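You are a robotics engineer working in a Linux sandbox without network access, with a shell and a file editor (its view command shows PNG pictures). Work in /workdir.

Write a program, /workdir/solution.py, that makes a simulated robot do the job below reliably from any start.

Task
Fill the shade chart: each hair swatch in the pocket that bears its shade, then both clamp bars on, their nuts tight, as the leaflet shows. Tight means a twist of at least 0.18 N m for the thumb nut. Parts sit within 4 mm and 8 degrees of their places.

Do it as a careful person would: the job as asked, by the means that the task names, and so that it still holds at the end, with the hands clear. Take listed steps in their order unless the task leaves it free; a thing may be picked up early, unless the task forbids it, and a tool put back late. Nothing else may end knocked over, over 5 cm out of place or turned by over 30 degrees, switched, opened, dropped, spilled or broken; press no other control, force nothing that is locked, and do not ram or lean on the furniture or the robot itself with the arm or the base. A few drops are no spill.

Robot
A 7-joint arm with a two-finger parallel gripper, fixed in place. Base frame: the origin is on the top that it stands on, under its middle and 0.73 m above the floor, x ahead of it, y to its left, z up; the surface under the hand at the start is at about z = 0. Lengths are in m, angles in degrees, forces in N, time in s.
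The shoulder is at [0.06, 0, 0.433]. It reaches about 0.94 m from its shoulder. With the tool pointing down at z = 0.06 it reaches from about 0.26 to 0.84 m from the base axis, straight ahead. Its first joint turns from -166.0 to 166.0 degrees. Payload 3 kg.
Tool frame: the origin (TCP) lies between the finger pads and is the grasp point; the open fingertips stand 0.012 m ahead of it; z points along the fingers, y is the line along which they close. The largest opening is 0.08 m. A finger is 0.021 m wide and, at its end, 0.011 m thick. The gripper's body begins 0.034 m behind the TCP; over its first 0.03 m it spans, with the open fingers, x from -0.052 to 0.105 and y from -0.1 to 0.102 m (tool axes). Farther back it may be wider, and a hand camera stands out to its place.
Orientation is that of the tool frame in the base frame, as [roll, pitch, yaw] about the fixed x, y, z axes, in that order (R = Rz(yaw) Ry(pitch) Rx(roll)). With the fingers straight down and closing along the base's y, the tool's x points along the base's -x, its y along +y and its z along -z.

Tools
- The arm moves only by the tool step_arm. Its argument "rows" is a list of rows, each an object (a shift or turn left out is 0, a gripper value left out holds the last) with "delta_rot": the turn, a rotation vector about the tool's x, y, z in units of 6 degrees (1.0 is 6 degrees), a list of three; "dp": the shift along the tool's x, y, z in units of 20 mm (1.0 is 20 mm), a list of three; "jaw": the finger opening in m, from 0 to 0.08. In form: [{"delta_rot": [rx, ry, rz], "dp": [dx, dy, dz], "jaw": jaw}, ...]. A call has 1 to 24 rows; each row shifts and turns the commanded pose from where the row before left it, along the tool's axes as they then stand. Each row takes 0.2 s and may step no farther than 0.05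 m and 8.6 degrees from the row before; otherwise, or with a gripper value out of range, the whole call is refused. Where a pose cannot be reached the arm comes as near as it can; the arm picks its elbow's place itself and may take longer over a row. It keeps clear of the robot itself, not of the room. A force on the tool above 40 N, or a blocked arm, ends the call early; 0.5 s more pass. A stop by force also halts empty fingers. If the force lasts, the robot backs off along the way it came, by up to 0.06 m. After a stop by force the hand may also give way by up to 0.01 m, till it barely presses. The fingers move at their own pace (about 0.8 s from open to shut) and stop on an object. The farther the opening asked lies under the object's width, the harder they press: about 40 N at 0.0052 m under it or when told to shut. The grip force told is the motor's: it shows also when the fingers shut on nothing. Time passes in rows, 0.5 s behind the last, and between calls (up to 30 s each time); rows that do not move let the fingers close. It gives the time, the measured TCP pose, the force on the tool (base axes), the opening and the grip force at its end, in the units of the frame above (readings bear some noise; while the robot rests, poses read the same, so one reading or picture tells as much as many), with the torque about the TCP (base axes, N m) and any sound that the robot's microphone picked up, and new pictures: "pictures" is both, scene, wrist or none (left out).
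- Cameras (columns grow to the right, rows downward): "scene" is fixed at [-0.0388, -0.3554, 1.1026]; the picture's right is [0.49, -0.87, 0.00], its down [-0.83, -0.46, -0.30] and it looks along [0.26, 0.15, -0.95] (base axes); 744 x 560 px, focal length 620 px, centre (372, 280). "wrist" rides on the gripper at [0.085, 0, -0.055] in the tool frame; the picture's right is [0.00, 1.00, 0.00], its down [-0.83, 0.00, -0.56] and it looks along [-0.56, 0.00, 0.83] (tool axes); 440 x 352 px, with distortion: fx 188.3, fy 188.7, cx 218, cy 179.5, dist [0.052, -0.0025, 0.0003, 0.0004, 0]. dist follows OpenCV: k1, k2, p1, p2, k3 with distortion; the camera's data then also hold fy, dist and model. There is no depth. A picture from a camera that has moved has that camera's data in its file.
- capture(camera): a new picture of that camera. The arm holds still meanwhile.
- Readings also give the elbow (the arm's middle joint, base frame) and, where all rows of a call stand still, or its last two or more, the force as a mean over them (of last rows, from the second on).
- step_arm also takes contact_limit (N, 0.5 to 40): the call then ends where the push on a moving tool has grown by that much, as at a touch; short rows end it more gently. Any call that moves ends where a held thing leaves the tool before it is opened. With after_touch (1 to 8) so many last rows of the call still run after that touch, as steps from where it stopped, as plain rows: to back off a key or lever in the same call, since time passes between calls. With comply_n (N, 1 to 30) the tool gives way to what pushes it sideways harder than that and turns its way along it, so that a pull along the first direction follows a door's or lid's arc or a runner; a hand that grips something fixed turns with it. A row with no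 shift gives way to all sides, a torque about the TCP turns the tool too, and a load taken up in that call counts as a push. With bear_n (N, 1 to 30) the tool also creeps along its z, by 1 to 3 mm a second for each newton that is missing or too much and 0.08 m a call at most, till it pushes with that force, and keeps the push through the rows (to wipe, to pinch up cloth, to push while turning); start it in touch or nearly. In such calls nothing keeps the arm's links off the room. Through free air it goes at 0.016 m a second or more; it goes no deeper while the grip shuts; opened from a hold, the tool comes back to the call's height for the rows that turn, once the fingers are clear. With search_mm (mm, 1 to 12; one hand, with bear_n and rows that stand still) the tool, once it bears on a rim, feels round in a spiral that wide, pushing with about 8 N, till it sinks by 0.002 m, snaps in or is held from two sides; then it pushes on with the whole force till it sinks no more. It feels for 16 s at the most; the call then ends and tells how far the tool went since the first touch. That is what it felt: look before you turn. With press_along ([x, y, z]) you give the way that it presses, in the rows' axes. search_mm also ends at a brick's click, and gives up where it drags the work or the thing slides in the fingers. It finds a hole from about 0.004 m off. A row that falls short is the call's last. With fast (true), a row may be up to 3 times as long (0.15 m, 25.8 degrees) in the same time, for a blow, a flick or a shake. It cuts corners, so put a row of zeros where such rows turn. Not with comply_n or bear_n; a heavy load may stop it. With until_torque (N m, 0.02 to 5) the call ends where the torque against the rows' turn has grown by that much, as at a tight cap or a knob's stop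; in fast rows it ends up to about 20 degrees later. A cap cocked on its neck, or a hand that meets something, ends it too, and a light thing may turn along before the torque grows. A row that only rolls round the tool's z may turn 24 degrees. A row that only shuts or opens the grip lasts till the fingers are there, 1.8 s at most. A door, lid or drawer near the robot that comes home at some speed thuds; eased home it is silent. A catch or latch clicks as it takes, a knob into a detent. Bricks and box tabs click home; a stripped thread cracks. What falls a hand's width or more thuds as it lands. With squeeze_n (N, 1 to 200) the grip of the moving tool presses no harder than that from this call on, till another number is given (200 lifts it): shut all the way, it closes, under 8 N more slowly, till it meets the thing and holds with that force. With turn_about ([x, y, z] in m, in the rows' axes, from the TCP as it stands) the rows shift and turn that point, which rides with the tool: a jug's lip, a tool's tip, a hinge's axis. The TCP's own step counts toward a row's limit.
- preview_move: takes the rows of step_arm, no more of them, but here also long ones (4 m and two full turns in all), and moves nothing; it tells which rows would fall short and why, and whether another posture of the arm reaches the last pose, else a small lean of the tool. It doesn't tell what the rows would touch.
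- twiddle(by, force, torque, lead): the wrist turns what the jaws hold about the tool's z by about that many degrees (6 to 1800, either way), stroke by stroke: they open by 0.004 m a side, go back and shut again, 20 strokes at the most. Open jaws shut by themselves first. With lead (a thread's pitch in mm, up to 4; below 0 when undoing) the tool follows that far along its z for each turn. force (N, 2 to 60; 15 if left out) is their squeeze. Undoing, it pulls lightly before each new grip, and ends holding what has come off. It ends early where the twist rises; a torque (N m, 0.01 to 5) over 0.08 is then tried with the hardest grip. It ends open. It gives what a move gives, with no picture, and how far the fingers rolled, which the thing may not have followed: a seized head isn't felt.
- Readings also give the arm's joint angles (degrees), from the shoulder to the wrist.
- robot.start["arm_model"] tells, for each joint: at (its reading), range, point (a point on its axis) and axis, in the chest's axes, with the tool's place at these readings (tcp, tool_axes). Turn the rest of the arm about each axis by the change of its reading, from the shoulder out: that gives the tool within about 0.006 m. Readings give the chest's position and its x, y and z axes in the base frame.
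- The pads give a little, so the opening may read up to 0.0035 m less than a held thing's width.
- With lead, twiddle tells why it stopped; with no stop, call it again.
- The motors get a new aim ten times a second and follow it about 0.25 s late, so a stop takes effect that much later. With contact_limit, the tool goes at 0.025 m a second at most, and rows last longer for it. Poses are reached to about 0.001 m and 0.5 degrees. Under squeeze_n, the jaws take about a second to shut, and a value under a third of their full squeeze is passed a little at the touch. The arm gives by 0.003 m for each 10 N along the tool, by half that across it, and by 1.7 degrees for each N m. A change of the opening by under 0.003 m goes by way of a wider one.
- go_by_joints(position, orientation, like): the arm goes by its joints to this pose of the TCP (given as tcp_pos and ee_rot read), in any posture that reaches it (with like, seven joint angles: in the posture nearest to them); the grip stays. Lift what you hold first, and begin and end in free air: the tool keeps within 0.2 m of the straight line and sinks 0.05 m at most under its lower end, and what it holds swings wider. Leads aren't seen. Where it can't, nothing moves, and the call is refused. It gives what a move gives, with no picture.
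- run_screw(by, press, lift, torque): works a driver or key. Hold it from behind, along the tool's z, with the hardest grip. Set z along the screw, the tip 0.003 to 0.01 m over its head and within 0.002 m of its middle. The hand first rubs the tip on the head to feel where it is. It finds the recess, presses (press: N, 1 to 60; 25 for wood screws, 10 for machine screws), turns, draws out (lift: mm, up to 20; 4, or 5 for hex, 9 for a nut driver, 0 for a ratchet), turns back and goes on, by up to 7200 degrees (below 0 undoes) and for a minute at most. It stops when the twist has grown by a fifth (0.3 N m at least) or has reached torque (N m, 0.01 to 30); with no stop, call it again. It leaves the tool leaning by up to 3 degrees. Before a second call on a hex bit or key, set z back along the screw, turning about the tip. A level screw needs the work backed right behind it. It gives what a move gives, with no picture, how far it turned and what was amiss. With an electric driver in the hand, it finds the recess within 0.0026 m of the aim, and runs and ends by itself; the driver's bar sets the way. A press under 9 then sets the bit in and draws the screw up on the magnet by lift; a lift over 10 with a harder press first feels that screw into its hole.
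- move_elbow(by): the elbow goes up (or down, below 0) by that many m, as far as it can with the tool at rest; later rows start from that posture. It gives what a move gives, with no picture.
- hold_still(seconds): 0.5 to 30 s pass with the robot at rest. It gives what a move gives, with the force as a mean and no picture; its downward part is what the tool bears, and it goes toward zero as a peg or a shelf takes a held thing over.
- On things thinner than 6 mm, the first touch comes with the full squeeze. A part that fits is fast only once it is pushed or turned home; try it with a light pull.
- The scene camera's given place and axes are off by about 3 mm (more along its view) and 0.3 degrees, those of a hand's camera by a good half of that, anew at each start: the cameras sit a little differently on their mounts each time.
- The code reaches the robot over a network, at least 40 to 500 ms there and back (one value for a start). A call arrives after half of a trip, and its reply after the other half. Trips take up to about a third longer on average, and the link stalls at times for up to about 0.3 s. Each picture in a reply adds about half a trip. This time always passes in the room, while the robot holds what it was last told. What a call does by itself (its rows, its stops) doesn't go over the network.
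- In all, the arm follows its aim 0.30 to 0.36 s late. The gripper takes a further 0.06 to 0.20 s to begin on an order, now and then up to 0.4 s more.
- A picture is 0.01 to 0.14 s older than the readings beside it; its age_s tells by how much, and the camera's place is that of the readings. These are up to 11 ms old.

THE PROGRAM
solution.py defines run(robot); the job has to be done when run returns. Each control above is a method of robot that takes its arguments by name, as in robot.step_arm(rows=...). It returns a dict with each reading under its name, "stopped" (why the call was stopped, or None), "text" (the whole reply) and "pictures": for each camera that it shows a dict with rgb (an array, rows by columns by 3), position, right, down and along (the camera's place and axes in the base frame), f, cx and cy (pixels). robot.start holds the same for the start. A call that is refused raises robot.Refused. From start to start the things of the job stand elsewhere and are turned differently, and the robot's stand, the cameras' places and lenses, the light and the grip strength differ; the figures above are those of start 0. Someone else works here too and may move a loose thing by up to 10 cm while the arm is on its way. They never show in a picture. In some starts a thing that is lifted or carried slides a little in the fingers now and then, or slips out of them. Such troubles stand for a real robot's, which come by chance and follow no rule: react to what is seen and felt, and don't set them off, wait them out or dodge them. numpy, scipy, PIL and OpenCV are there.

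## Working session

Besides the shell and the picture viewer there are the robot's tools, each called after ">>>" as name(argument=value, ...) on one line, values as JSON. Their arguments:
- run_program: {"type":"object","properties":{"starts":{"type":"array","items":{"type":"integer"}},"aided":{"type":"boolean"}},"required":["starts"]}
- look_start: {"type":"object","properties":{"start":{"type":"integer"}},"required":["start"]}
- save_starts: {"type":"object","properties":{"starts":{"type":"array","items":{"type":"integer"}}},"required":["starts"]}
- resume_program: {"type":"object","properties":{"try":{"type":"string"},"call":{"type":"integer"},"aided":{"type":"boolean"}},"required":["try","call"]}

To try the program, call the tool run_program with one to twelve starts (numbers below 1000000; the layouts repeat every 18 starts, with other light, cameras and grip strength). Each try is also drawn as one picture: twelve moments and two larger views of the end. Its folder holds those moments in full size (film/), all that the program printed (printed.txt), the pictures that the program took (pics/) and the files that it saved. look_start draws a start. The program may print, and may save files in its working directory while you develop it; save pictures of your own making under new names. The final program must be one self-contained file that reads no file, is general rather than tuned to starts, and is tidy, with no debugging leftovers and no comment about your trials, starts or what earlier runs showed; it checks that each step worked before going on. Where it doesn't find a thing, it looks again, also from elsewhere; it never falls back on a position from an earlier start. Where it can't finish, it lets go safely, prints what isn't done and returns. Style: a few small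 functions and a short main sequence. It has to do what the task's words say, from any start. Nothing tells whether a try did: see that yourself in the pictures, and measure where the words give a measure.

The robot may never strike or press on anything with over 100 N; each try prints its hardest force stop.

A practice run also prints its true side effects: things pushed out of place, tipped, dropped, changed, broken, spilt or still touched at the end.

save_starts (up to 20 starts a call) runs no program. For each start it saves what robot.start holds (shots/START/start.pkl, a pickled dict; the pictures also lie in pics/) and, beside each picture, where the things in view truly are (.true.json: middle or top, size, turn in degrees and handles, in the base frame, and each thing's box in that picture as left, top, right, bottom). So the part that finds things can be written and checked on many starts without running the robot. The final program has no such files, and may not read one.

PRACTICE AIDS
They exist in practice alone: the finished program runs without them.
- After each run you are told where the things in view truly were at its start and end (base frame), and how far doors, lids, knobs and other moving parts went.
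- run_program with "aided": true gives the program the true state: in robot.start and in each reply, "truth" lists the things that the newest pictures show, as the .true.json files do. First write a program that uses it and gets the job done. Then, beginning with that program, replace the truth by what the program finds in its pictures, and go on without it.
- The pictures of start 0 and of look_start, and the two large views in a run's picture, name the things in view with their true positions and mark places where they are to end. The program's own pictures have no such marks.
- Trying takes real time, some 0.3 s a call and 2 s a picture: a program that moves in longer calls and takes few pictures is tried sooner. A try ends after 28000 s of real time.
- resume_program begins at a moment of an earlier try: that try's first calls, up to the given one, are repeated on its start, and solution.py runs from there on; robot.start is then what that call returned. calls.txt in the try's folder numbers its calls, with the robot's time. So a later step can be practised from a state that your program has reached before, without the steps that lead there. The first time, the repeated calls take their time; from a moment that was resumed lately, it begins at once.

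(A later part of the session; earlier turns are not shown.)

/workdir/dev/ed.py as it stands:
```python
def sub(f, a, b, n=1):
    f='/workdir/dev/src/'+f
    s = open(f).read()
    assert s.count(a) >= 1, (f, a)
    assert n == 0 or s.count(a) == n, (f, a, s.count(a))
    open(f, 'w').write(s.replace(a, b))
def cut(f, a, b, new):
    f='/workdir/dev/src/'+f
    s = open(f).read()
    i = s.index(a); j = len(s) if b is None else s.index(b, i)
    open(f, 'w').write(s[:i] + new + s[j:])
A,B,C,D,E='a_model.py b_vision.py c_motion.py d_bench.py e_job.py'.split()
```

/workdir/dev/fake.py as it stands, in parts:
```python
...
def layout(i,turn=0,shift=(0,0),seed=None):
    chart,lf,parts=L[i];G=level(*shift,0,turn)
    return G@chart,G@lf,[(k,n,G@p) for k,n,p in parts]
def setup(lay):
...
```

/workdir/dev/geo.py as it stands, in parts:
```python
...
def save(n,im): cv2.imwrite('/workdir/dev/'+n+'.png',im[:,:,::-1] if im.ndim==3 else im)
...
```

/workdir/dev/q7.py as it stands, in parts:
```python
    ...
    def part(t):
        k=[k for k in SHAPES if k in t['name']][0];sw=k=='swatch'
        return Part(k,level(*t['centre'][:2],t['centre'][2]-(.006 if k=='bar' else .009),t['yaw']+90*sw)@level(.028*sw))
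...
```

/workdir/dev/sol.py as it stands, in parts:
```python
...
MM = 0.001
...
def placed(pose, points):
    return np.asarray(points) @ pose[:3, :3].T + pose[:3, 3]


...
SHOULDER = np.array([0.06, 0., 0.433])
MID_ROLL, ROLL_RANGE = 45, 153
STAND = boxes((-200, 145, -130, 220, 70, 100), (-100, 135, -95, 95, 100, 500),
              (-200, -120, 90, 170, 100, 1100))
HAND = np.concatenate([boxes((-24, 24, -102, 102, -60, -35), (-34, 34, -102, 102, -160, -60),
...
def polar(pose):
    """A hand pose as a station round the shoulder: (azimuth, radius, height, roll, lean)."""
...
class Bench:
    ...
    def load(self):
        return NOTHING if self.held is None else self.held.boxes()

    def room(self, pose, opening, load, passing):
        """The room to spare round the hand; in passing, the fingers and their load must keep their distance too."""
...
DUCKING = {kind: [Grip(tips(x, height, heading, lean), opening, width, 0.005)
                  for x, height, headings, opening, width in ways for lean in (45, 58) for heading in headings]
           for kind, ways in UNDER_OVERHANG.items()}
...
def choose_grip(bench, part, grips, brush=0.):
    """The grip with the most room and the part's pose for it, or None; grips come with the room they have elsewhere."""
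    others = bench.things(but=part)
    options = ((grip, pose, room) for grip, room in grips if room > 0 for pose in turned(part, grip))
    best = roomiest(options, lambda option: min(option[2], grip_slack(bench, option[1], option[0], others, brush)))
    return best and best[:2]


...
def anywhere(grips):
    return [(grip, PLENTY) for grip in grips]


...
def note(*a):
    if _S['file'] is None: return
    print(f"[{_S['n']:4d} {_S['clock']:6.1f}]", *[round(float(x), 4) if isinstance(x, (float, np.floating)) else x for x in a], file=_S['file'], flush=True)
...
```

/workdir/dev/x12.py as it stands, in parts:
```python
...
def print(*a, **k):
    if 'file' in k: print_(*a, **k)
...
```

>>> run_program(starts=[13,12,11,3], aided=true)

```text
start 13: the program ran to its end; ended at 215 s after 108 calls; force stops 0; side effects: none; picture: runs/047_start13/film.png
truly, at the start (base frame, m): black hair swatch middle [0.403, 0.209, 0.009], turned -95.0 degrees; brown hair swatch middle [0.37, -0.327, 0.009], turned -99.0 degrees; gold hair swatch middle [0.181, 0.352, 0.009], turned -84.0 degrees; cream hair swatch middle [0.189, -0.247, 0.009], turned -89.0 degrees; grey hair swatch middle [0.364, -0.457, 0.009], turned -133.0 degrees; orange hair swatch middle [0.452, 0.299, 0.009], turned -79.0 degrees; red hair swatch middle [0.13, -0.397, 0.009], turned -124.0 degrees; pink hair swatch middle [0.302, 0.268, 0.009], turned -112.0 degrees; purple hair swatch middle [0.248, -0.397, 0.009], turned -122.0 degrees; blue hair swatch middle [0.458, 0.38, 0.009], turned -122.0 degrees; teal hair swatch middle [0.315, 0.42, 0.009], turned -117.0 degrees; green hair swatch middle [0.105, -0.284, 0.009], turned -72.0 degrees; clamp bar middle [0.358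, 0.19, 0.006], turned -10.0 degrees; clamp bar middle [0.28, -0.239, 0.006], turned -10.0 degrees; thumb nut middle [0.502, 0.252, 0.009], turned -110.0 degrees; thumb nut middle [0.475, -0.346, 0.009], turned -111.0 degrees
truly, at the end (base frame, m): black hair swatch middle [0.403, 0.209, 0.009], turned -95.0 degrees; brown hair swatch middle [0.378, -0.407, 0.007], turned -93.0 degrees; gold hair swatch middle [0.181, 0.352, 0.009], turned -84.0 degrees; cream hair swatch middle [0.189, -0.247, 0.009], turned -89.0 degrees; grey hair swatch middle [0.364, -0.457, 0.009], turned -133.0 degrees; orange hair swatch middle [0.452, 0.299, 0.009], turned -79.0 degrees; red hair swatch middle [0.13, -0.397, 0.009], turned -124.0 degrees; pink hair swatch middle [0.302, 0.268, 0.009], turned -112.0 degrees; purple hair swatch middle [0.248, -0.397, 0.009], turned -122.0 degrees; blue hair swatch middle [0.458, 0.38, 0.009], turned -122.0 degrees; teal hair swatch middle [0.315, 0.42, 0.009], turned -117.0 degrees; green hair swatch middle [0.105, -0.284, 0.009], turned -72.0 degrees; clamp bar middle [0.358, 0.19, 0.006], turned -10.0 degrees; clamp bar middle [0.174, -0.303, 0.006], turned -159.0 degrees; thumb nut middle [0.588, 0.23, 0.009], turned -111.0 degrees; thumb nut middle [0.199, -0.428, 0.009], turned -93.0 degrees
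failed swatch [0.4789, -0.3003] it has slipped out of the fingers
failed nut [0.5281, -0.3175] the fingers closed to 0 mm

start 12: the program ran to its end; ended at 129 s after 72 calls; force stops 0; side effects: none; picture: runs/047_start12/film.png
truly, at the start (base frame, m): black hair swatch middle [0.397, 0.151, 0.009], turned -98.0 degrees; brown hair swatch middle [0.354, -0.362, 0.009], turned -126.0 degrees; gold hair swatch middle [0.199, 0.286, 0.009], turned -95.0 degrees; cream hair swatch middle [0.05, -0.304, 0.009], turned -97.0 degrees; grey hair swatch middle [0.288, -0.534, 0.009], turned -80.0 degrees; orange hair swatch middle [0.431, 0.222, 0.009], turned -91.0 degrees; red hair swatch middle [0.206, -0.491, 0.009], turned -115.0 degrees; pink hair swatch middle [0.235, 0.117, 0.009], turned -94.0 degrees; purple hair swatch middle [0.298, -0.403, 0.009], turned -128.0 degrees; blue hair swatch middle [0.38, 0.347, 0.009], turned -126.0 degrees; teal hair swatch middle [0.292, 0.329, 0.009], turned -76.0 degrees; green hair swatch middle [0.124, -0.403, 0.009], turned -118.0 degrees; clamp bar middle [0.358, 0.119, 0.006], turned -10.0 degrees; clamp bar middle [0.279, -0.31, 0.006], turned -10.0 degrees; thumb nut middle [0.499, 0.158, 0.009], turned -114.0 degrees; thumb nut middle [0.397, -0.44, 0.009], turned -91.0 degrees
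truly, at the end (base frame, m): black hair swatch middle [0.397, 0.151, 0.009], turned -98.0 degrees; brown hair swatch middle [0.354, -0.362, 0.009], turned -126.0 degrees; gold hair swatch middle [0.199, 0.286, 0.009], turned -95.0 degrees; cream hair swatch middle [0.05, -0.304, 0.009], turned -97.0 degrees; grey hair swatch middle [0.288, -0.534, 0.009], turned -80.0 degrees; orange hair swatch middle [0.431, 0.222, 0.009], turned -91.0 degrees; red hair swatch middle [0.206, -0.491, 0.009], turned -115.0 degrees; pink hair swatch middle [0.235, 0.117, 0.009], turned -94.0 degrees; purple hair swatch middle [0.298, -0.403, 0.009], turned -128.0 degrees; blue hair swatch middle [0.38, 0.347, 0.009], turned -126.0 degrees; teal hair swatch middle [0.292, 0.329, 0.009], turned -76.0 degrees; green hair swatch middle [0.124, -0.403, 0.009], turned -118.0 degrees; clamp bar middle [0.358, 0.119, 0.006], turned -10.0 degrees; clamp bar middle [0.279, -0.31, 0.006], turned -10.0 degrees; thumb nut middle [0.527, 0.179, 0.009], turned -107.0 degrees; thumb nut middle [0.397, -0.44, 0.009], turned -91.0 degrees
ok nut [0.5772, 0.1054]

start 11: the program ran to its end; ended at 151 s after 85 calls; force stops 0; side effects: none; picture: runs/047_start11/film.png
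truly, at the start (base frame, m): black hair swatch middle [0.393, 0.199, 0.009], turned -102.0 degrees; brown hair swatch middle [0.379, -0.321, 0.009], turned -127.0 degrees; gold hair swatch middle [0.205, 0.353, 0.009], turned -88.0 degrees; grey hair swatch middle [0.315, -0.451, 0.009], turned -102.0 degrees; orange hair swatch middle [0.511, 0.294, 0.009], turned -98.0 degrees; pink hair swatch middle [0.3, 0.259, 0.009], turned -124.0 degrees; purple hair swatch middle [0.289, -0.251, 0.009], turned -101.0 degrees; blue hair swatch middle [0.468, 0.391, 0.009], turned -128.0 degrees; teal hair swatch middle [0.359, 0.386, 0.009], turned -78.0 degrees; green hair swatch middle [0.188, -0.37, 0.009], turned -81.0 degrees; clamp bar middle [0.345, 0.177, 0.006], turned -9.0 degrees; clamp bar middle [0.258, -0.213, 0.006], turned -12.0 degrees; thumb nut middle [0.515, 0.192, 0.009], turned -96.0 degrees; thumb nut middle [0.363, -0.389, 0.009], turned -81.0 degrees; leaflet middle [0.59, -0.069, 0.133], turned -102.0 degrees
truly, at the end (base frame, m): black hair swatch middle [0.393, 0.199, 0.009], turned -102.0 degrees; brown hair swatch middle [0.379, -0.321, 0.009], turned -127.0 degrees; gold hair swatch middle [0.205, 0.353, 0.009], turned -88.0 degrees; cream hair swatch middle [0.326, -0.065, 0.019], turned -98.0 degrees; grey hair swatch middle [0.315, -0.451, 0.009], turned -102.0 degrees; orange hair swatch middle [0.511, 0.294, 0.009], turned -98.0 degrees; red hair swatch middle [0.062, -0.385, 0.009], turned -120.0 degrees; pink hair swatch middle [0.3, 0.259, 0.009], turned -124.0 degrees; purple hair swatch middle [0.289, -0.251, 0.009], turned -101.0 degrees; blue hair swatch middle [0.468, 0.391, 0.009], turned -128.0 degrees; teal hair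 swatch middle [0.359, 0.386, 0.009], turned -78.0 degrees; green hair swatch middle [0.188, -0.37, 0.009], turned -81.0 degrees; clamp bar middle [0.345, 0.177, 0.006], turned -9.0 degrees; clamp bar middle [0.258, -0.213, 0.006], turned -12.0 degrees; thumb nut middle [0.515, 0.192, 0.009], turned -96.0 degrees; thumb nut middle [0.363, -0.389, 0.009], turned -81.0 degrees
ok swatch [0.048, -0.2059]

start 3: the program ran to its end; ended at 452 s after 229 calls; force stops 0; side effects: none; picture: runs/047_start3/film.png
truly, at the start (base frame, m): black hair swatch middle [0.452, 0.093, 0.009], turned -98.0 degrees; brown hair swatch middle [0.386, -0.397, 0.009], turned -84.0 degrees; cream hair swatch middle [0.088, -0.269, 0.009], turned -70.0 degrees; grey hair swatch middle [0.253, -0.521, 0.009], turned -65.0 degrees; orange hair swatch middle [0.47, 0.225, 0.009], turned -109.0 degrees; red hair swatch middle [0.086, -0.425, 0.009], turned -87.0 degrees; purple hair swatch middle [0.194, -0.33, 0.009], turned -137.0 degrees; blue hair swatch middle [0.431, 0.333, 0.009], turned -87.0 degrees; green hair swatch middle [0.189, -0.42, 0.009], turned -98.0 degrees; clamp bar middle [0.263, 0.125, 0.006], turned -1.0 degrees; clamp bar middle [0.279, -0.31, 0.006], turned -10.0 degrees; thumb nut middle [0.495, 0.147, 0.009], turned -71.0 degrees; thumb nut middle [0.483, -0.413, 0.009], turned -112.0 degrees; leaflet middle [0.593, -0.145, 0.133], turned -100.0 degrees
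truly, at the end (base frame, m): black hair swatch middle [0.452, 0.093, 0.009], turned -98.0 degrees; brown hair swatch middle [0.386, -0.397, 0.009], turned -84.0 degrees; gold hair swatch middle [0.339, -0.061, 0.019], turned -99.0 degrees; cream hair swatch middle [0.088, -0.269, 0.009], turned -70.0 degrees; grey hair swatch middle [0.253, -0.521, 0.009], turned -65.0 degrees; orange hair swatch middle [0.47, 0.225, 0.009], turned -109.0 degrees; red hair swatch middle [0.086, -0.425, 0.009], turned -87.0 degrees; pink hair swatch middle [0.243, -0.005, 0.019], turned -100.0 degrees; purple hair swatch middle [0.194, -0.33, 0.009], turned -137.0 degrees; blue hair swatch middle [0.431, 0.333, 0.009], turned -87.0 degrees; teal hair swatch middle [0.266, 0.346, 0.009], turned -102.0 degrees; green hair swatch middle [0.189, -0.42, 0.009], turned -98.0 degrees; clamp bar middle [0.498, 0.287, 0.006], turned -177.0 degrees; clamp bar middle [0.296, -0.411, 0.006], turned -60.0 degrees; thumb nut middle [0.527, -0.424, 0.009], turned 150.0 degrees; thumb nut middle [0.483, -0.413, 0.009], turned -112.0 degrees
ok swatch [0.1135, 0.272]
the arm cannot reach there
the arm cannot reach there
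the arm cannot reach there
failed nut [0.5263, -0.4253] five tries
ok swatch [0.1966, 0.193]
```

```bash
cd /workdir/dev; cp final_039.py ../solution.py; cat h_a.txt h_b.txt; pgrep -fa h1.py; grep -n "off_limits\|OFF_LIMITS" src/*.py | cut -c1-140; grep -n "wrist = \|min(wrist" src/d_bench.py; grep PREVIEW ../runs/047_start3/log.txt | cut -c1-160
```

```text
0 mb7 ms15 ms29 (0,180) (20,130) | 9 2575 9
1 ms21 ms10 ms20 (0,180) (20,130) | 15 2624 10
2 ms10 ms20 ms2 (0,180) (20,125) | 11 2565 9
3 ms0 ms0 ms11 (0,180) (20,130) | 11 2524 9
4 ms0 ms32 ms13 ms0 (0,180) (20,125) | 12 2630 11
5 ms20 ms10 ms20 (0,180) (20,125) | 10 2531 10
6 ms25 (0,180) (30,160) | 9 2389 8
7 ms10 (0,180) (20,135) | 8 2355 8
8 ms25 ms11 ms2 ms10 ms10 ms20 (0,180) (30,155) | 13 2845 14
9 ms10 ms22 ms22 (0,180) (30,150) | 10 2548 9
10 ms20 ms39 ms0 ms11 (0,180) (20,125) | 11 2669 10
11 ms10 ms10 ms10 (0,180) (30,150) | 11 2572 9
12 ms0 ms21 (0,180) (20,125) | 9 2487 7
13 ms10 ms0 ms20 (0,180) (30,150) | 11 2566 10
14 ms0 (0,180) (30,155) | 8 2379 8
15 ms20 ms20 ms14 ms12 (0,180) (20,120) | 13 2658 11
16 ms21 ms0 ms14 ms14 (0,180) (20,90) | 14 2754 15
17 ms10 ms12 (0,180) (20,125) | 8 2481 7
src/d_bench.py:6:OFF_LIMITS = boxes((445, 900, -900, 900, 0, 900))
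src/d_bench.py:31:        self.board = self.leaflet = self.off_limits = NOTHING
src/d_bench.py:48:                   clearance(whole, self.off_limits))
src/d_bench.py:227:                self.off_limits = self.chart @ OFF_LIMITS
53:        wrist = np.hypot(np.hypot(x, y) - 0.088, z + 0.207) - 0.216
54:        return min(wrist, (ROLL_RANGE - abs(polar(pose)[3] - MID_ROLL)) * MM, self.room(pose, opening, load, passing))
[ 125  257.7] PREVIEW would fall short: row 8, 9, 11 (row 8: the arm is stretched; short by 0.017 m and 0.0 degrees; no clear posture reaches the last pose from
[ 141  288.1] PREVIEW would fall short: row 7, 8, 9, 11 (row 7: the arm is stretched; short by 0.009 m and 0.0 degrees; no clear posture reaches the last pose f
[ 144  290.9] PREVIEW would fall short: row 7, 8, 9, 11 (row 7: the arm is stretched; short by 0.009 m and 0.0 degrees; no clear posture reaches the last pose f
```

```bash
cd /workdir/dev; cp h_a.txt h_a0.txt; cp h_b.txt h_b0.txt; cat > p5.py <<'EOF'
from ed import *
sub(D,'''        wrist = np.hypot(np.hypot(x, y) - 0.088, z + 0.207) - 0.216
        return min(wrist, (ROLL_RANGE - abs(polar(pose)[3] - MID_ROLL)) * MM, self.room(pose, opening, load, passing))
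''','''        wrist, roll = np.hypot(np.hypot(x, y) - 0.088, z + 0.207), abs(polar(pose)[3] - MID_ROLL)
        return min(wrist - FOLDED, STRETCHED - wrist, (ROLL_RANGE - roll) * MM, self.room(pose, opening, load, passing))
''')
sub(A,"MID_ROLL, ROLL_RANGE = 45, 153\n","MID_ROLL, ROLL_RANGE = 45, 153\nFOLDED, STRETCHED = 0.216, 0.705\n")
EOF
python p5.py; cat src/*.py dbg.py > sol.py; cat src/*.py | grep -v '#DBG' > final.py
(python h1.py 0 1 2 3 4 5 6 7 8 > h_a.txt 2>&1 &); python h1.py 9 10 11 12 13 14 15 16 17 > h_b.txt 2>&1; sleep 5
for f in a b; do diff <(cut -d'|' -f1 h_$f.txt) <(cut -d'|' -f1 h_${f}0.txt) && echo same $f; done
cat > m4.py <<'EOF'
from fake import *
import pickle
for i,k,pose,f in pickle.load(open('m1.pkl','rb')):
    robot,bench=setup(layout(i));part=bench.loose[k]
    if part.kind!='nut': continue
    part.pose=pose;bench.loose=[part];v=choose_grip(bench,part,anywhere(DUCKING['nut']))
    if v:
        p=v[1]@v[0].pose;x,y,z=placed(np.linalg.inv(p),SHOULDER)
        print(i,(pose[:2,3]*1e3).round(),polar(p).round(2),round(np.hypot(np.hypot(x,y)-.088,z+.207),3))
    else: print(i,(pose[:2,3]*1e3).round(),None)
EOF
python m4.py; awk 'length>120' final.py | wc -l; grep -c "note(\|truth\|DBG\|pickle\|open(" final.py; python -m pyflakes final.py 2>&1 | head; wc -l final.py
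```

```text
same a
same b
13 [ 477. -291.] None
8 [ 542. -342.] [-35.35   0.59   0.02 -54.65  58.  ] 0.688
12 [577. 105.] [11.52  0.53  0.02 63.48 58.  ] 0.612
3 [ 526. -425.] [-42.36   0.63   0.02 -62.64  45.  ] 0.672
1 [ 537. -416.] [-41.09   0.63   0.02 -78.91  58.  ] 0.666
8 [ 497. -302.] [-34.59   0.53   0.02 -55.41  58.  ] 0.633
15 [ 525. -392.] [-40.13   0.61   0.02 -64.87  58.  ] 0.679
3 [572.  98.] None
9 [ 525. -347.] [-36.72   0.58   0.02 -53.28  58.  ] 0.681
2 [ 502. -397.] [-41.99   0.59   0.02 -63.01  58.  ] 0.672
8 [ 581. -355.] [-34.31   0.63   0.02 -70.69  58.  ] 0.685
13 [ 528. -318.] [-34.15   0.57   0.02 -85.85  58.  ] 0.589
15 [ 541. -425.] [-41.45   0.64   0.02 -78.55  58.  ] 0.675
4 [ 474. -366.] [-41.49   0.55   0.02 -78.51  58.  ] 0.597
0
0
python3.13: No module named pyflakes
1632 final.py
```

```bash
cd /workdir/dev; cp final.py final_048.py; cp -r src src_048; cp final.py ../solution.py; python - <<'EOF'
import ast,re
s=open('/workdir/solution.py').read();t=ast.parse(s)
names=[n.id for n in ast.walk(t) if isinstance(n,ast.Name) and isinstance(n.ctx,ast.Load)]+[n.attr for n in ast.walk(t) if isinstance(n,ast.Attribute)]
defs=[n.name for n in ast.walk(t) if isinstance(n,(ast.FunctionDef,ast.ClassDef))]+[a.asname or a.name for n in t.body if isinstance(n,(ast.Import,ast.ImportFrom)) for a in n.names]+[x.id for n in t.body if isinstance(n,ast.Assign) for tt in n.targets for x in ast.walk(tt) if isinstance(x,ast.Name)]
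print('unused',[d for d in defs if d not in names])
exec(compile(s,'s','exec'),{'__name__':'__main__'})
print([l for l in s.split('\n') if '#' in l and not l.startswith('# ---')])
EOF
md5sum ../solution.py final_048.py
```

```text
unused ['run', '__init__', '__init__', '__init__', '__init__']
['# The grips for each purpose, the best first.']
9a5ef62db6cba322247fd0586e3a3ad9  ../solution.py
9a5ef62db6cba322247fd0586e3a3ad9  final_048.py
```

>>> run_program(starts=[124,125,126,127,128,129,130,131,132,133,134,135])

```text
start 124: the program ran to its end; ended at 1273 s after 563 calls; force stops 0; side effects: none; picture: runs/048_start124/film.png
truly, at the start (base frame, m): black hair swatch middle [0.237, 0.416, 0.009], turned -49.0 degrees; brown hair swatch middle [0.498, -0.018, 0.009], turned -84.0 degrees; cream hair swatch middle [0.308, -0.164, 0.009], turned -26.0 degrees; grey hair swatch middle [0.608, -0.144, 0.009], turned -33.0 degrees; orange hair swatch middle [0.099, 0.421, 0.009], turned -47.0 degrees; red hair swatch middle [0.429, -0.267, 0.009], turned -82.0 degrees; pink hair swatch middle [0.032, 0.293, 0.009], turned -64.0 degrees; purple hair swatch middle [0.526, -0.106, 0.009], turned -56.0 degrees; blue hair swatch middle [0.093, 0.532, 0.009], turned -66.0 degrees; teal hair swatch middle [-0.026, 0.44, 0.009], turned -27.0 degrees; green hair swatch middle [0.4, -0.197, 0.009], turned -80.0 degrees; clamp bar middle [0.169, 0.337, 0.006], turned 35.0 degrees; clamp bar middle [0.417, -0.021, 0.006], turned 35.0 degrees; thumb nut middle [0.215, 0.487, 0.009], turned -76.0 degrees; thumb nut middle [0.59, -0.022, 0.009], turned -18.0 degrees; leaflet middle [0.514, 0.329, 0.133], turned -56.0 degrees
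truly, at the end (base frame, m): black hair swatch middle [0.239, 0.261, 0.019], turned -57.0 degrees; brown hair swatch middle [0.262, 0.228, 0.019], turned -53.0 degrees; gold hair swatch middle [0.283, 0.197, 0.019], turned -54.0 degrees; cream hair swatch middle [0.326, 0.135, 0.019], turned -56.0 degrees; grey hair swatch middle [0.348, 0.103, 0.019], turned -53.0 degrees; orange hair swatch middle [0.369, 0.072, 0.019], turned -55.0 degrees; red hair swatch middle [0.153, 0.201, 0.019], turned -56.0 degrees; pink hair swatch middle [0.175, 0.17, 0.019], turned -56.0 degrees; purple hair swatch middle [0.196, 0.138, 0.019], turned -56.0 degrees; blue hair swatch middle [0.239, 0.076, 0.019], turned -57.0 degrees; teal hair swatch middle [0.262, 0.043, 0.019], turned -53.0 degrees; green hair swatch middle [0.283, 0.013, 0.019], turned -55.0 degrees; clamp bar middle [0.241, 0.122, 0.035], turned -55.0 degrees; clamp bar middle [0.328, 0.182, 0.035], turned -55.0 degrees; thumb nut middle [0.327, 0.182, 0.05], turned -170.0 degrees; thumb nut middle [0.241, 0.122, 0.05], turned -7.0 degrees
swatch 2: it has slipped out of the fingers
The chart is filled, both bars are on and both nuts are tight.

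start 125: the program ran to its end; ended at 964 s after 450 calls; force stops 0; side effects: none; picture: runs/048_start125/film.png
truly, at the start (base frame, m): black hair swatch middle [0.444, 0.155, 0.009], turned -131.0 degrees; brown hair swatch middle [0.327, -0.345, 0.009], turned -94.0 degrees; gold hair swatch middle [0.231, 0.27, 0.009], turned -72.0 degrees; cream hair swatch middle [0.22, -0.341, 0.009], turned -135.0 degrees; grey hair swatch middle [0.298, -0.504, 0.009], turned -133.0 degrees; orange hair swatch middle [0.37, 0.239, 0.009], turned -93.0 degrees; pink hair swatch middle [0.19, 0.171, 0.009], turned -79.0 degrees; purple hair swatch middle [0.281, -0.428, 0.009], turned -101.0 degrees; blue hair swatch middle [0.457, 0.32, 0.009], turned -112.0 degrees; teal hair swatch middle [0.158, 0.306, 0.009], turned -108.0 degrees; green hair swatch middle [0.158, -0.452, 0.009], turned -119.0 degrees; clamp bar middle [0.358, 0.119, 0.006], turned -10.0 degrees; clamp bar middle [0.28, -0.31, 0.006], turned -10.0 degrees; thumb nut middle [0.49, 0.215, 0.009], turned -74.0 degrees; thumb nut middle [0.372, -0.445, 0.009], turned -133.0 degrees; leaflet middle [0.593, -0.145, 0.133], turned -100.0 degrees
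truly, at the end (base frame, m): black hair swatch middle [0.353, 0.015, 0.019], turned -102.0 degrees; brown hair swatch middle [0.346, -0.022, 0.019], turned -101.0 degrees; gold hair swatch middle [0.339, -0.061, 0.019], turned -99.0 degrees; cream hair swatch middle [0.326, -0.136, 0.019], turned -98.0 degrees; grey hair swatch middle [0.319, -0.173, 0.019], turned -99.0 degrees; orange hair swatch middle [0.312, -0.21, 0.019], turned -101.0 degrees; red hair swatch middle [0.25, 0.033, 0.019], turned -100.0 degrees; pink hair swatch middle [0.243, -0.004, 0.019], turned -100.0 degrees; purple hair swatch middle [0.236, -0.041, 0.019], turned -101.0 degrees; blue hair swatch middle [0.223, -0.116, 0.019], turned -100.0 degrees; teal hair swatch middle [0.216, -0.153, 0.019], turned -101.0 degrees; green hair swatch middle [0.209, -0.191, 0.019], turned -100.0 degrees; clamp bar middle [0.359, -0.103, 0.035], turned -100.0 degrees; clamp bar middle [0.257, -0.084, 0.035], turned -100.0 degrees; thumb nut middle [0.257, -0.084, 0.05], turned -151.0 degrees; thumb nut middle [0.36, -0.103, 0.05], turned -124.0 degrees
swatch 3: the fingers closed to 0 mm
swatch 8: the arm cannot reach there
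The chart is filled, both bars are on and both nuts are tight.

start 126: the program ran to its end; ended at 996 s after 439 calls; force stops 0; side effects: none; picture: runs/048_start126/film.png
truly, at the start (base frame, m): black hair swatch middle [0.376, 0.142, 0.009], turned -85.0 degrees; brown hair swatch middle [0.427, -0.365, 0.009], turned -110.0 degrees; gold hair swatch middle [0.24, 0.251, 0.009], turned -122.0 degrees; cream hair swatch middle [0.117, -0.306, 0.009], turned -91.0 degrees; grey hair swatch middle [0.285, -0.54, 0.009], turned -79.0 degrees; orange hair swatch middle [0.4, 0.227, 0.009], turned -93.0 degrees; pink hair swatch middle [0.184, 0.129, 0.009], turned -81.0 degrees; purple hair swatch middle [0.253, -0.359, 0.009], turned -81.0 degrees; blue hair swatch middle [0.437, 0.305, 0.009], turned -97.0 degrees; teal hair swatch middle [0.136, 0.31, 0.009], turned -77.0 degrees; green hair swatch middle [0.2, -0.418, 0.009], turned -119.0 degrees; clamp bar middle [0.35, 0.107, 0.006], turned -3.0 degrees; clamp bar middle [0.279, -0.31, 0.006], turned -10.0 degrees; thumb nut middle [0.5, 0.17, 0.009], turned -96.0 degrees; thumb nut middle [0.353, -0.465, 0.009], turned -70.0 degrees; leaflet middle [0.593, -0.145, 0.133], turned -100.0 degrees
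truly, at the end (base frame, m): black hair swatch middle [0.353, 0.014, 0.019], turned -99.0 degrees; brown hair swatch middle [0.347, -0.024, 0.019], turned -100.0 degrees; gold hair swatch middle [0.339, -0.062, 0.019], turned -98.0 degrees; cream hair swatch middle [0.326, -0.135, 0.019], turned -100.0 degrees; grey hair swatch middle [0.319, -0.174, 0.019], turned -98.0 degrees; orange hair swatch middle [0.312, -0.211, 0.019], turned -98.0 degrees; red hair swatch middle [0.25, 0.034, 0.019], turned -101.0 degrees; pink hair swatch middle [0.243, -0.003, 0.019], turned -103.0 degrees; purple hair swatch middle [0.237, -0.04, 0.019], turned -103.0 degrees; blue hair swatch middle [0.222, -0.117, 0.019], turned -100.0 degrees; teal hair swatch middle [0.216, -0.153, 0.019], turned -101.0 degrees; green hair swatch middle [0.209, -0.191, 0.019], turned -100.0 degrees; clamp bar middle [0.257, -0.084, 0.035], turned -101.0 degrees; clamp bar middle [0.36, -0.103, 0.035], turned -100.0 degrees; thumb nut middle [0.36, -0.103, 0.05], turned 160.0 degrees; thumb nut middle [0.257, -0.084, 0.05], turned -61.0 degrees
far bar: it does not lie where it was seen
The chart is filled, both bars are on and both nuts are tight.

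start 127: the program ran to its end; ended at 1031 s after 461 calls; force stops 0; side effects: none; picture: runs/048_start127/film.png
truly, at the start (base frame, m): black hair swatch middle [0.364, 0.127, 0.009], turned -112.0 degrees; brown hair swatch middle [0.339, -0.362, 0.009], turned -85.0 degrees; gold hair swatch middle [0.185, 0.27, 0.009], turned -109.0 degrees; cream hair swatch middle [0.233, -0.333, 0.009], turned -123.0 degrees; grey hair swatch middle [0.332, -0.536, 0.009], turned -101.0 degrees; orange hair swatch middle [0.4, 0.227, 0.009], turned -93.0 degrees; pink hair swatch middle [0.243, 0.14, 0.009], turned -105.0 degrees; purple hair swatch middle [0.375, -0.464, 0.009], turned -111.0 degrees; blue hair swatch middle [0.528, 0.26, 0.009], turned -109.0 degrees; teal hair swatch middle [0.341, 0.34, 0.009], turned -120.0 degrees; green hair swatch middle [0.211, -0.46, 0.009], turned -64.0 degrees; clamp bar middle [0.356, 0.102, 0.006], turned -8.0 degrees; clamp bar middle [0.279, -0.31, 0.006], turned -10.0 degrees; thumb nut middle [0.479, 0.176, 0.009], turned -74.0 degrees; thumb nut middle [0.446, -0.427, 0.009], turned -112.0 degrees
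truly, at the end (base frame, m): black hair swatch middle [0.354, 0.015, 0.019], turned -101.0 degrees; brown hair swatch middle [0.346, -0.024, 0.019], turned -98.0 degrees; gold hair swatch middle [0.34, -0.061, 0.019], turned -99.0 degrees; cream hair swatch middle [0.326, -0.135, 0.019], turned -102.0 degrees; grey hair swatch middle [0.319, -0.173, 0.019], turned -98.0 degrees; orange hair swatch middle [0.312, -0.21, 0.019], turned -101.0 degrees; red hair swatch middle [0.25, 0.033, 0.019], turned -101.0 degrees; pink hair swatch middle [0.243, -0.005, 0.019], turned -98.0 degrees; purple hair swatch middle [0.236, -0.041, 0.019], turned -102.0 degrees; blue hair swatch middle [0.223, -0.116, 0.019], turned -100.0 degrees; teal hair swatch middle [0.216, -0.154, 0.019], turned -100.0 degrees; green hair swatch middle [0.209, -0.191, 0.019], turned -101.0 degrees; clamp bar middle [0.361, -0.103, 0.035], turned 80.0 degrees; clamp bar middle [0.256, -0.084, 0.035], turned -100.0 degrees; thumb nut middle [0.36, -0.103, 0.05], turned 179.0 degrees; thumb nut middle [0.257, -0.084, 0.05], turned -68.0 degrees
swatch 2: the fingers closed to 0 mm
swatch 5: it is not to be seen
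The chart is filled, both bars are on and both nuts are tight.

start 128: the program ran to its end; ended at 928 s after 431 calls; force stops 0; side effects: none; picture: runs/048_start128/film.png
truly, at the start (base frame, m): black hair swatch middle [0.403, 0.076, 0.009], turned -104.0 degrees; brown hair swatch middle [0.321, -0.286, 0.009], turned -116.0 degrees; gold hair swatch middle [0.298, 0.25, 0.009], turned -102.0 degrees; cream hair swatch middle [0.116, -0.363, 0.009], turned -97.0 degrees; grey hair swatch middle [0.352, -0.5, 0.009], turned -79.0 degrees; orange hair swatch middle [0.395, 0.203, 0.009], turned -97.0 degrees; red hair swatch middle [0.141, -0.465, 0.009], turned -106.0 degrees; pink hair swatch middle [0.304, 0.184, 0.009], turned -136.0 degrees; purple hair swatch middle [0.265, -0.361, 0.009], turned -126.0 degrees; blue hair swatch middle [0.504, 0.302, 0.009], turned -85.0 degrees; green hair swatch middle [0.177, -0.414, 0.009], turned -92.0 degrees; clamp bar middle [0.358, 0.119, 0.006], turned -10.0 degrees; clamp bar middle [0.279, -0.31, 0.006], turned -10.0 degrees; thumb nut middle [0.504, 0.186, 0.009], turned -104.0 degrees; thumb nut middle [0.429, -0.444, 0.009], turned -102.0 degrees; leaflet middle [0.593, -0.145, 0.133], turned -100.0 degrees
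truly, at the end (base frame, m): black hair swatch middle [0.353, 0.015, 0.019], turned -102.0 degrees; brown hair swatch middle [0.346, -0.024, 0.019], turned -99.0 degrees; gold hair swatch middle [0.339, -0.061, 0.019], turned -100.0 degrees; cream hair swatch middle [0.326, -0.135, 0.019], turned -100.0 degrees; grey hair swatch middle [0.319, -0.172, 0.019], turned -100.0 degrees; orange hair swatch middle [0.312, -0.211, 0.019], turned -99.0 degrees; red hair swatch middle [0.25, 0.033, 0.019], turned -101.0 degrees; pink hair swatch middle [0.243, -0.005, 0.019], turned -99.0 degrees; purple hair swatch middle [0.236, -0.042, 0.019], turned -98.0 degrees; blue hair swatch middle [0.222, -0.117, 0.019], turned -99.0 degrees; teal hair swatch middle [0.216, -0.154, 0.019], turned -100.0 degrees; green hair swatch middle [0.209, -0.191, 0.019], turned -101.0 degrees; clamp bar middle [0.256, -0.083, 0.035], turned -100.0 degrees; clamp bar middle [0.36, -0.103, 0.035], turned -100.0 degrees; thumb nut middle [0.36, -0.103, 0.05], turned 162.0 degrees; thumb nut middle [0.257, -0.084, 0.05], turned -42.0 degrees
The chart is filled, both bars are on and both nuts are tight.

start 129: the program ran to its end; ended at 1024 s after 437 calls; force stops 0; side effects: none; picture: runs/048_start129/film.png
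truly, at the start (base frame, m): black hair swatch middle [0.452, 0.093, 0.009], turned -98.0 degrees; brown hair swatch middle [0.386, -0.397, 0.009], turned -84.0 degrees; gold hair swatch middle [0.149, 0.258, 0.009], turned -73.0 degrees; grey hair swatch middle [0.253, -0.521, 0.009], turned -65.0 degrees; orange hair swatch middle [0.47, 0.225, 0.009], turned -109.0 degrees; pink hair swatch middle [0.215, 0.2, 0.009], turned -126.0 degrees; purple hair swatch middle [0.194, -0.33, 0.009], turned -137.0 degrees; blue hair swatch middle [0.431, 0.333, 0.009], turned -87.0 degrees; teal hair swatch middle [0.266, 0.346, 0.009], turned -102.0 degrees; green hair swatch middle [0.189, -0.42, 0.009], turned -98.0 degrees; clamp bar middle [0.263, 0.125, 0.006], turned -1.0 degrees; clamp bar middle [0.279, -0.31, 0.006], turned -10.0 degrees; thumb nut middle [0.495, 0.147, 0.009], turned -71.0 degrees; thumb nut middle [0.483, -0.413, 0.009], turned -112.0 degrees; leaflet middle [0.593, -0.145, 0.133], turned -100.0 degrees
truly, at the end (base frame, m): black hair swatch middle [0.353, 0.014, 0.019], turned -100.0 degrees; brown hair swatch middle [0.346, -0.023, 0.019], turned -100.0 degrees; gold hair swatch middle [0.339, -0.06, 0.019], turned -100.0 degrees; cream hair swatch middle [0.326, -0.136, 0.019], turned -99.0 degrees; grey hair swatch middle [0.319, -0.174, 0.019], turned -98.0 degrees; orange hair swatch middle [0.312, -0.21, 0.019], turned -101.0 degrees; red hair swatch middle [0.25, 0.034, 0.019], turned -101.0 degrees; pink hair swatch middle [0.243, -0.003, 0.019], turned -102.0 degrees; purple hair swatch middle [0.237, -0.041, 0.019], turned -101.0 degrees; blue hair swatch middle [0.223, -0.115, 0.019], turned -102.0 degrees; teal hair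 swatch middle [0.216, -0.154, 0.019], turned -99.0 degrees; green hair swatch middle [0.209, -0.191, 0.019], turned -100.0 degrees; clamp bar middle [0.257, -0.084, 0.035], turned 80.0 degrees; clamp bar middle [0.359, -0.103, 0.035], turned -100.0 degrees; thumb nut middle [0.36, -0.103, 0.05], turned 159.0 degrees; thumb nut middle [0.257, -0.084, 0.05], turned -58.0 degrees
The chart is filled, both bars are on and both nuts are tight.

start 130: the program ran to its end; ended at 982 s after 458 calls; force stops 0; side effects: none; picture: runs/048_start130/film.png
truly, at the start (base frame, m): black hair swatch middle [0.432, 0.143, 0.009], turned -117.0 degrees; brown hair swatch middle [0.328, -0.355, 0.009], turned -77.0 degrees; cream hair swatch middle [0.128, -0.262, 0.009], turned -83.0 degrees; grey hair swatch middle [0.331, -0.538, 0.009], turned -69.0 degrees; orange hair swatch middle [0.489, 0.168, 0.009], turned -118.0 degrees; red hair swatch middle [0.235, -0.508, 0.009], turned -93.0 degrees; pink hair swatch middle [0.308, 0.148, 0.009], turned -100.0 degrees; purple hair swatch middle [0.286, -0.446, 0.009], turned -101.0 degrees; blue hair swatch middle [0.409, 0.248, 0.009], turned -134.0 degrees; green hair swatch middle [0.17, -0.411, 0.009], turned -57.0 degrees; clamp bar middle [0.307, 0.111, 0.006], turned -18.0 degrees; clamp bar middle [0.279, -0.31, 0.006], turned -10.0 degrees; thumb nut middle [0.484, 0.096, 0.009], turned -139.0 degrees; thumb nut middle [0.423, -0.403, 0.009], turned -113.0 degrees; leaflet middle [0.593, -0.145, 0.133], turned -100.0 degrees
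truly, at the end (base frame, m): black hair swatch middle [0.353, 0.015, 0.019], turned -100.0 degrees; brown hair swatch middle [0.346, -0.022, 0.019], turned -101.0 degrees; gold hair swatch middle [0.339, -0.061, 0.019], turned -100.0 degrees; cream hair swatch middle [0.326, -0.136, 0.019], turned -98.0 degrees; grey hair swatch middle [0.319, -0.174, 0.019], turned -98.0 degrees; orange hair swatch middle [0.312, -0.21, 0.019], turned -100.0 degrees; red hair swatch middle [0.25, 0.034, 0.019], turned -101.0 degrees; pink hair swatch middle [0.243, -0.005, 0.019], turned -99.0 degrees; purple hair swatch middle [0.236, -0.042, 0.019], turned -100.0 degrees; blue hair swatch middle [0.223, -0.117, 0.019], turned -98.0 degrees; teal hair swatch middle [0.216, -0.154, 0.019], turned -99.0 degrees; green hair swatch middle [0.209, -0.191, 0.019], turned -100.0 degrees; clamp bar middle [0.359, -0.102, 0.035], turned -100.0 degrees; clamp bar middle [0.257, -0.084, 0.035], turned -101.0 degrees; thumb nut middle [0.36, -0.103, 0.05], turned 65.0 degrees; thumb nut middle [0.257, -0.084, 0.05], turned -55.0 degrees
swatch 8: the fingers closed to 0 mm
The chart is filled, both bars are on and both nuts are tight.

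start 131: the program ran to its end; ended at 945 s after 467 calls; force stops 0; side effects: none; picture: runs/048_start131/film.png
truly, at the start (base frame, m): black hair swatch middle [0.43, 0.132, 0.009], turned -114.0 degrees; brown hair swatch middle [0.326, -0.375, 0.009], turned -104.0 degrees; gold hair swatch middle [0.252, 0.259, 0.009], turned -110.0 degrees; cream hair swatch middle [0.158, -0.325, 0.009], turned -91.0 degrees; grey hair swatch middle [0.282, -0.512, 0.009], turned -128.0 degrees; orange hair swatch middle [0.391, 0.228, 0.009], turned -99.0 degrees; pink hair swatch middle [0.306, 0.159, 0.009], turned -114.0 degrees; purple hair swatch middle [0.377, -0.468, 0.009], turned -122.0 degrees; blue hair swatch middle [0.481, 0.255, 0.009], turned -102.0 degrees; teal hair swatch middle [0.187, 0.332, 0.009], turned -88.0 degrees; green hair swatch middle [0.191, -0.432, 0.009], turned -111.0 degrees; clamp bar middle [0.358, 0.119, 0.006], turned -10.0 degrees; clamp bar middle [0.279, -0.31, 0.006], turned -10.0 degrees; thumb nut middle [0.534, 0.142, 0.009], turned -100.0 degrees; thumb nut middle [0.438, -0.435, 0.009], turned -112.0 degrees; leaflet middle [0.593, -0.145, 0.133], turned -100.0 degrees
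truly, at the end (base frame, m): black hair swatch middle [0.353, 0.015, 0.019], turned -102.0 degrees; brown hair swatch middle [0.347, -0.022, 0.019], turned -103.0 degrees; gold hair swatch middle [0.34, -0.061, 0.019], turned -99.0 degrees; cream hair swatch middle [0.326, -0.136, 0.019], turned -99.0 degrees; grey hair swatch middle [0.319, -0.174, 0.019], turned -98.0 degrees; orange hair swatch middle [0.313, -0.21, 0.019], turned -101.0 degrees; red hair swatch middle [0.25, 0.032, 0.019], turned -98.0 degrees; pink hair swatch middle [0.243, -0.005, 0.019], turned -98.0 degrees; purple hair swatch middle [0.237, -0.042, 0.019], turned -100.0 degrees; blue hair swatch middle [0.223, -0.115, 0.019], turned -103.0 degrees; teal hair swatch middle [0.215, -0.154, 0.019], turned -99.0 degrees; green hair swatch middle [0.209, -0.191, 0.019], turned -100.0 degrees; clamp bar middle [0.256, -0.083, 0.035], turned -100.0 degrees; clamp bar middle [0.359, -0.103, 0.035], turned -100.0 degrees; thumb nut middle [0.36, -0.103, 0.05], turned 136.0 degrees; thumb nut middle [0.257, -0.084, 0.05], turned -46.0 degrees
swatch 9: it has shifted between the fingers
The chart is filled, both bars are on and both nuts are tight.

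start 132: the program ran to its end; ended at 861 s after 411 calls; force stops 0; side effects: none; picture: runs/048_start132/film.png
truly, at the start (base frame, m): black hair swatch middle [0.48, 0.224, 0.009], turned -125.0 degrees; brown hair swatch middle [0.292, -0.278, 0.009], turned -126.0 degrees; gold hair swatch middle [0.201, 0.29, 0.009], turned -75.0 degrees; cream hair swatch middle [0.151, -0.249, 0.009], turned -133.0 degrees; grey hair swatch middle [0.407, -0.438, 0.009], turned -102.0 degrees; orange hair swatch middle [0.397, 0.269, 0.009], turned -89.0 degrees; red hair swatch middle [0.2, -0.446, 0.009], turned -133.0 degrees; pink hair swatch middle [0.282, 0.258, 0.009], turned -86.0 degrees; purple hair swatch middle [0.259, -0.394, 0.009], turned -87.0 degrees; blue hair swatch middle [0.486, 0.304, 0.009], turned -117.0 degrees; teal hair swatch middle [0.155, 0.369, 0.009], turned -98.0 degrees; clamp bar middle [0.349, 0.181, 0.006], turned -2.0 degrees; clamp bar middle [0.28, -0.239, 0.006], turned -10.0 degrees; thumb nut middle [0.554, 0.259, 0.009], turned -77.0 degrees; thumb nut middle [0.371, -0.347, 0.009], turned -67.0 degrees; leaflet middle [0.593, -0.075, 0.133], turned -100.0 degrees
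truly, at the end (base frame, m): black hair swatch middle [0.353, 0.085, 0.019], turned -101.0 degrees; brown hair swatch middle [0.346, 0.047, 0.019], turned -99.0 degrees; gold hair swatch middle [0.339, 0.009, 0.019], turned -98.0 degrees; cream hair swatch middle [0.326, -0.064, 0.019], turned -101.0 degrees; grey hair swatch middle [0.319, -0.102, 0.019], turned -100.0 degrees; orange hair swatch middle [0.312, -0.138, 0.019], turned -103.0 degrees; red hair swatch middle [0.25, 0.104, 0.019], turned -101.0 degrees; pink hair swatch middle [0.243, 0.067, 0.019], turned -101.0 degrees; purple hair swatch middle [0.236, 0.028, 0.019], turned -98.0 degrees; blue hair swatch middle [0.223, -0.046, 0.019], turned -100.0 degrees; teal hair swatch middle [0.216, -0.083, 0.019], turned -100.0 degrees; green hair swatch middle [0.209, -0.121, 0.019], turned -100.0 degrees; clamp bar middle [0.36, -0.032, 0.035], turned 79.0 degrees; clamp bar middle [0.256, -0.013, 0.035], turned 80.0 degrees; thumb nut middle [0.257, -0.013, 0.05], turned -141.0 degrees; thumb nut middle [0.36, -0.032, 0.05], turned -62.0 degrees
The chart is filled, both bars are on and both nuts are tight.

start 133: the program ran to its end; ended at 893 s after 424 calls; force stops 0; side effects: none; picture: runs/048_start133/film.png
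truly, at the start (base frame, m): black hair swatch middle [0.39, 0.161, 0.009], turned -83.0 degrees; brown hair swatch middle [0.32, -0.359, 0.009], turned -106.0 degrees; cream hair swatch middle [0.144, -0.244, 0.009], turned -104.0 degrees; grey hair swatch middle [0.264, -0.536, 0.009], turned -83.0 degrees; orange hair swatch middle [0.456, 0.241, 0.009], turned -119.0 degrees; red hair swatch middle [0.113, -0.463, 0.009], turned -122.0 degrees; purple hair swatch middle [0.282, -0.42, 0.009], turned -120.0 degrees; blue hair swatch middle [0.423, 0.327, 0.009], turned -72.0 degrees; green hair swatch middle [0.089, -0.365, 0.009], turned -58.0 degrees; clamp bar middle [0.351, 0.107, 0.006], turned -7.0 degrees; clamp bar middle [0.279, -0.31, 0.006], turned -10.0 degrees; thumb nut middle [0.521, 0.144, 0.009], turned -96.0 degrees; thumb nut middle [0.388, -0.454, 0.009], turned -135.0 degrees; leaflet middle [0.593, -0.145, 0.133], turned -100.0 degrees
truly, at the end (base frame, m): black hair swatch middle [0.353, 0.015, 0.019], turned -102.0 degrees; brown hair swatch middle [0.346, -0.024, 0.019], turned -98.0 degrees; gold hair swatch middle [0.34, -0.061, 0.019], turned -99.0 degrees; cream hair swatch middle [0.326, -0.136, 0.019], turned -99.0 degrees; grey hair swatch middle [0.319, -0.173, 0.019], turned -99.0 degrees; orange hair swatch middle [0.312, -0.209, 0.019], turned -102.0 degrees; red hair swatch middle [0.25, 0.034, 0.019], turned -102.0 degrees; pink hair swatch middle [0.243, -0.004, 0.019], turned -101.0 degrees; purple hair swatch middle [0.236, -0.042, 0.019], turned -100.0 degrees; blue hair swatch middle [0.223, -0.116, 0.019], turned -101.0 degrees; teal hair swatch middle [0.216, -0.154, 0.019], turned -101.0 degrees; green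 hair swatch middle [0.209, -0.191, 0.019], turned -100.0 degrees; clamp bar middle [0.361, -0.104, 0.035], turned -100.0 degrees; clamp bar middle [0.256, -0.083, 0.035], turned -100.0 degrees; thumb nut middle [0.36, -0.103, 0.05], turned 139.0 degrees; thumb nut middle [0.257, -0.084, 0.05], turned -124.0 degrees
The chart is filled, both bars are on and both nuts are tight.

start 134: the program ran to its end; ended at 1041 s after 473 calls; force stops 0; side effects: none; picture: runs/048_start134/film.png
truly, at the start (base frame, m): black hair swatch middle [0.455, 0.203, 0.009], turned -84.0 degrees; brown hair swatch middle [0.3, -0.291, 0.009], turned -119.0 degrees; gold hair swatch middle [0.133, 0.296, 0.009], turned -108.0 degrees; cream hair swatch middle [0.174, -0.271, 0.009], turned -77.0 degrees; grey hair swatch middle [0.436, -0.424, 0.009], turned -122.0 degrees; orange hair swatch middle [0.376, 0.288, 0.009], turned -87.0 degrees; red hair swatch middle [0.259, -0.46, 0.009], turned -81.0 degrees; pink hair swatch middle [0.258, 0.256, 0.009], turned -126.0 degrees; purple hair swatch middle [0.319, -0.211, 0.009], turned -110.0 degrees; blue hair swatch middle [0.471, 0.382, 0.009], turned -98.0 degrees; teal hair swatch middle [0.273, 0.415, 0.009], turned -106.0 degrees; clamp bar middle [0.358, 0.19, 0.006], turned -10.0 degrees; clamp bar middle [0.28, -0.239, 0.006], turned -10.0 degrees; thumb nut middle [0.55, 0.238, 0.009], turned -87.0 degrees; thumb nut middle [0.484, -0.348, 0.009], turned -111.0 degrees; leaflet middle [0.589, -0.072, 0.133], turned -100.0 degrees
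truly, at the end (base frame, m): black hair swatch middle [0.353, 0.086, 0.019], turned -102.0 degrees; brown hair swatch middle [0.346, 0.047, 0.019], turned -99.0 degrees; gold hair swatch middle [0.339, 0.009, 0.019], turned -98.0 degrees; cream hair swatch middle [0.326, -0.065, 0.019], turned -98.0 degrees; grey hair swatch middle [0.319, -0.101, 0.019], turned -101.0 degrees; orange hair swatch middle [0.312, -0.139, 0.019], turned -100.0 degrees; red hair swatch middle [0.25, 0.104, 0.019], turned -100.0 degrees; pink hair swatch middle [0.243, 0.066, 0.019], turned -99.0 degrees; purple hair swatch middle [0.236, 0.03, 0.019], turned -100.0 degrees; blue hair swatch middle [0.223, -0.045, 0.019], turned -100.0 degrees; teal hair swatch middle [0.216, -0.082, 0.019], turned -102.0 degrees; green hair swatch middle [0.209, -0.121, 0.019], turned -99.0 degrees; clamp bar middle [0.361, -0.032, 0.035], turned 80.0 degrees; clamp bar middle [0.257, -0.012, 0.035], turned 79.0 degrees; thumb nut middle [0.36, -0.032, 0.05], turned -166.0 degrees; thumb nut middle [0.257, -0.013, 0.05], turned -39.0 degrees
The chart is filled, both bars are on and both nuts are tight.

start 135: the program ran to its end; ended at 969 s after 454 calls; force stops 0; side effects: none; picture: runs/048_start135/film.png
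truly, at the start (base frame, m): black hair swatch middle [0.437, 0.239, 0.009], turned -112.0 degrees; brown hair swatch middle [0.379, -0.318, 0.009], turned -114.0 degrees; cream hair swatch middle [0.165, -0.186, 0.009], turned -123.0 degrees; grey hair swatch middle [0.295, -0.466, 0.009], turned -104.0 degrees; orange hair swatch middle [0.485, 0.28, 0.009], turned -121.0 degrees; red hair swatch middle [0.175, -0.445, 0.009], turned -123.0 degrees; pink hair swatch middle [0.282, 0.169, 0.009], turned -104.0 degrees; purple hair swatch middle [0.247, -0.314, 0.009], turned -124.0 degrees; blue hair swatch middle [0.454, 0.375, 0.009], turned -117.0 degrees; teal hair swatch middle [0.136, 0.372, 0.009], turned -79.0 degrees; green hair swatch middle [0.129, -0.317, 0.009], turned -119.0 degrees; clamp bar middle [0.344, 0.182, 0.006], turned -18.0 degrees; clamp bar middle [0.28, -0.239, 0.006], turned -10.0 degrees; thumb nut middle [0.549, 0.228, 0.009], turned -81.0 degrees; thumb nut middle [0.462, -0.341, 0.009], turned -95.0 degrees; leaflet middle [0.593, -0.075, 0.133], turned -100.0 degrees
truly, at the end (base frame, m): black hair swatch middle [0.353, 0.084, 0.019], turned -98.0 degrees; brown hair swatch middle [0.347, 0.049, 0.019], turned -102.0 degrees; gold hair swatch middle [0.34, 0.01, 0.019], turned -99.0 degrees; cream hair swatch middle [0.326, -0.065, 0.019], turned -100.0 degrees; grey hair swatch middle [0.319, -0.103, 0.019], turned -98.0 degrees; orange hair swatch middle [0.312, -0.139, 0.019], turned -101.0 degrees; red hair swatch middle [0.25, 0.105, 0.019], turned -102.0 degrees; pink hair swatch middle [0.243, 0.066, 0.019], turned -99.0 degrees; purple hair swatch middle [0.237, 0.029, 0.019], turned -101.0 degrees; blue hair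 swatch middle [0.222, -0.046, 0.019], turned -100.0 degrees; teal hair swatch middle [0.216, -0.082, 0.019], turned -101.0 degrees; green hair swatch middle [0.209, -0.12, 0.019], turned -101.0 degrees; clamp bar middle [0.36, -0.031, 0.035], turned -100.0 degrees; clamp bar middle [0.256, -0.013, 0.035], turned 80.0 degrees; thumb nut middle [0.36, -0.032, 0.05], turned -173.0 degrees; thumb nut middle [0.257, -0.013, 0.05], turned -37.0 degrees
swatch 2: the fingers closed to 0 mm
The chart is filled, both bars are on and both nuts are tight.
```

```bash
cd /workdir; md5sum solution.py runs/048_start124/solution.py dev/final_048.py; ls runs/048_start124; tail -8 runs/048_start124/calls.txt | cut -c1-260; python - <<'EOF'
from PIL import Image
ims=[Image.open(f'/workdir/runs/048_start{s}/film.png').crop((0,600,640,1000)).resize((480,300)) for s in range(124,136)]
o=Image.new('RGB',(1440,1200))
for k,i in enumerate(ims): o.paste(i,(k%3*480,k//3*300))
o.save('/workdir/dev/ends_048.png')
EOF
```

```text
9a5ef62db6cba322247fd0586e3a3ad9  solution.py
9a5ef62db6cba322247fd0586e3a3ad9  runs/048_start124/solution.py
9a5ef62db6cba322247fd0586e3a3ad9  dev/final_048.py
calls.txt
film
film.png
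pics
printed.txt
solution.py
556 1262.4 s step_arm
557 1263.6 s step_arm
558 1264.9 s step_arm
559 1266.0 s step_arm
560 1267.2 s step_arm
561 1268.9 s step_arm
562 1269.3 s preview_move
563 1272.6 s step_arm
```

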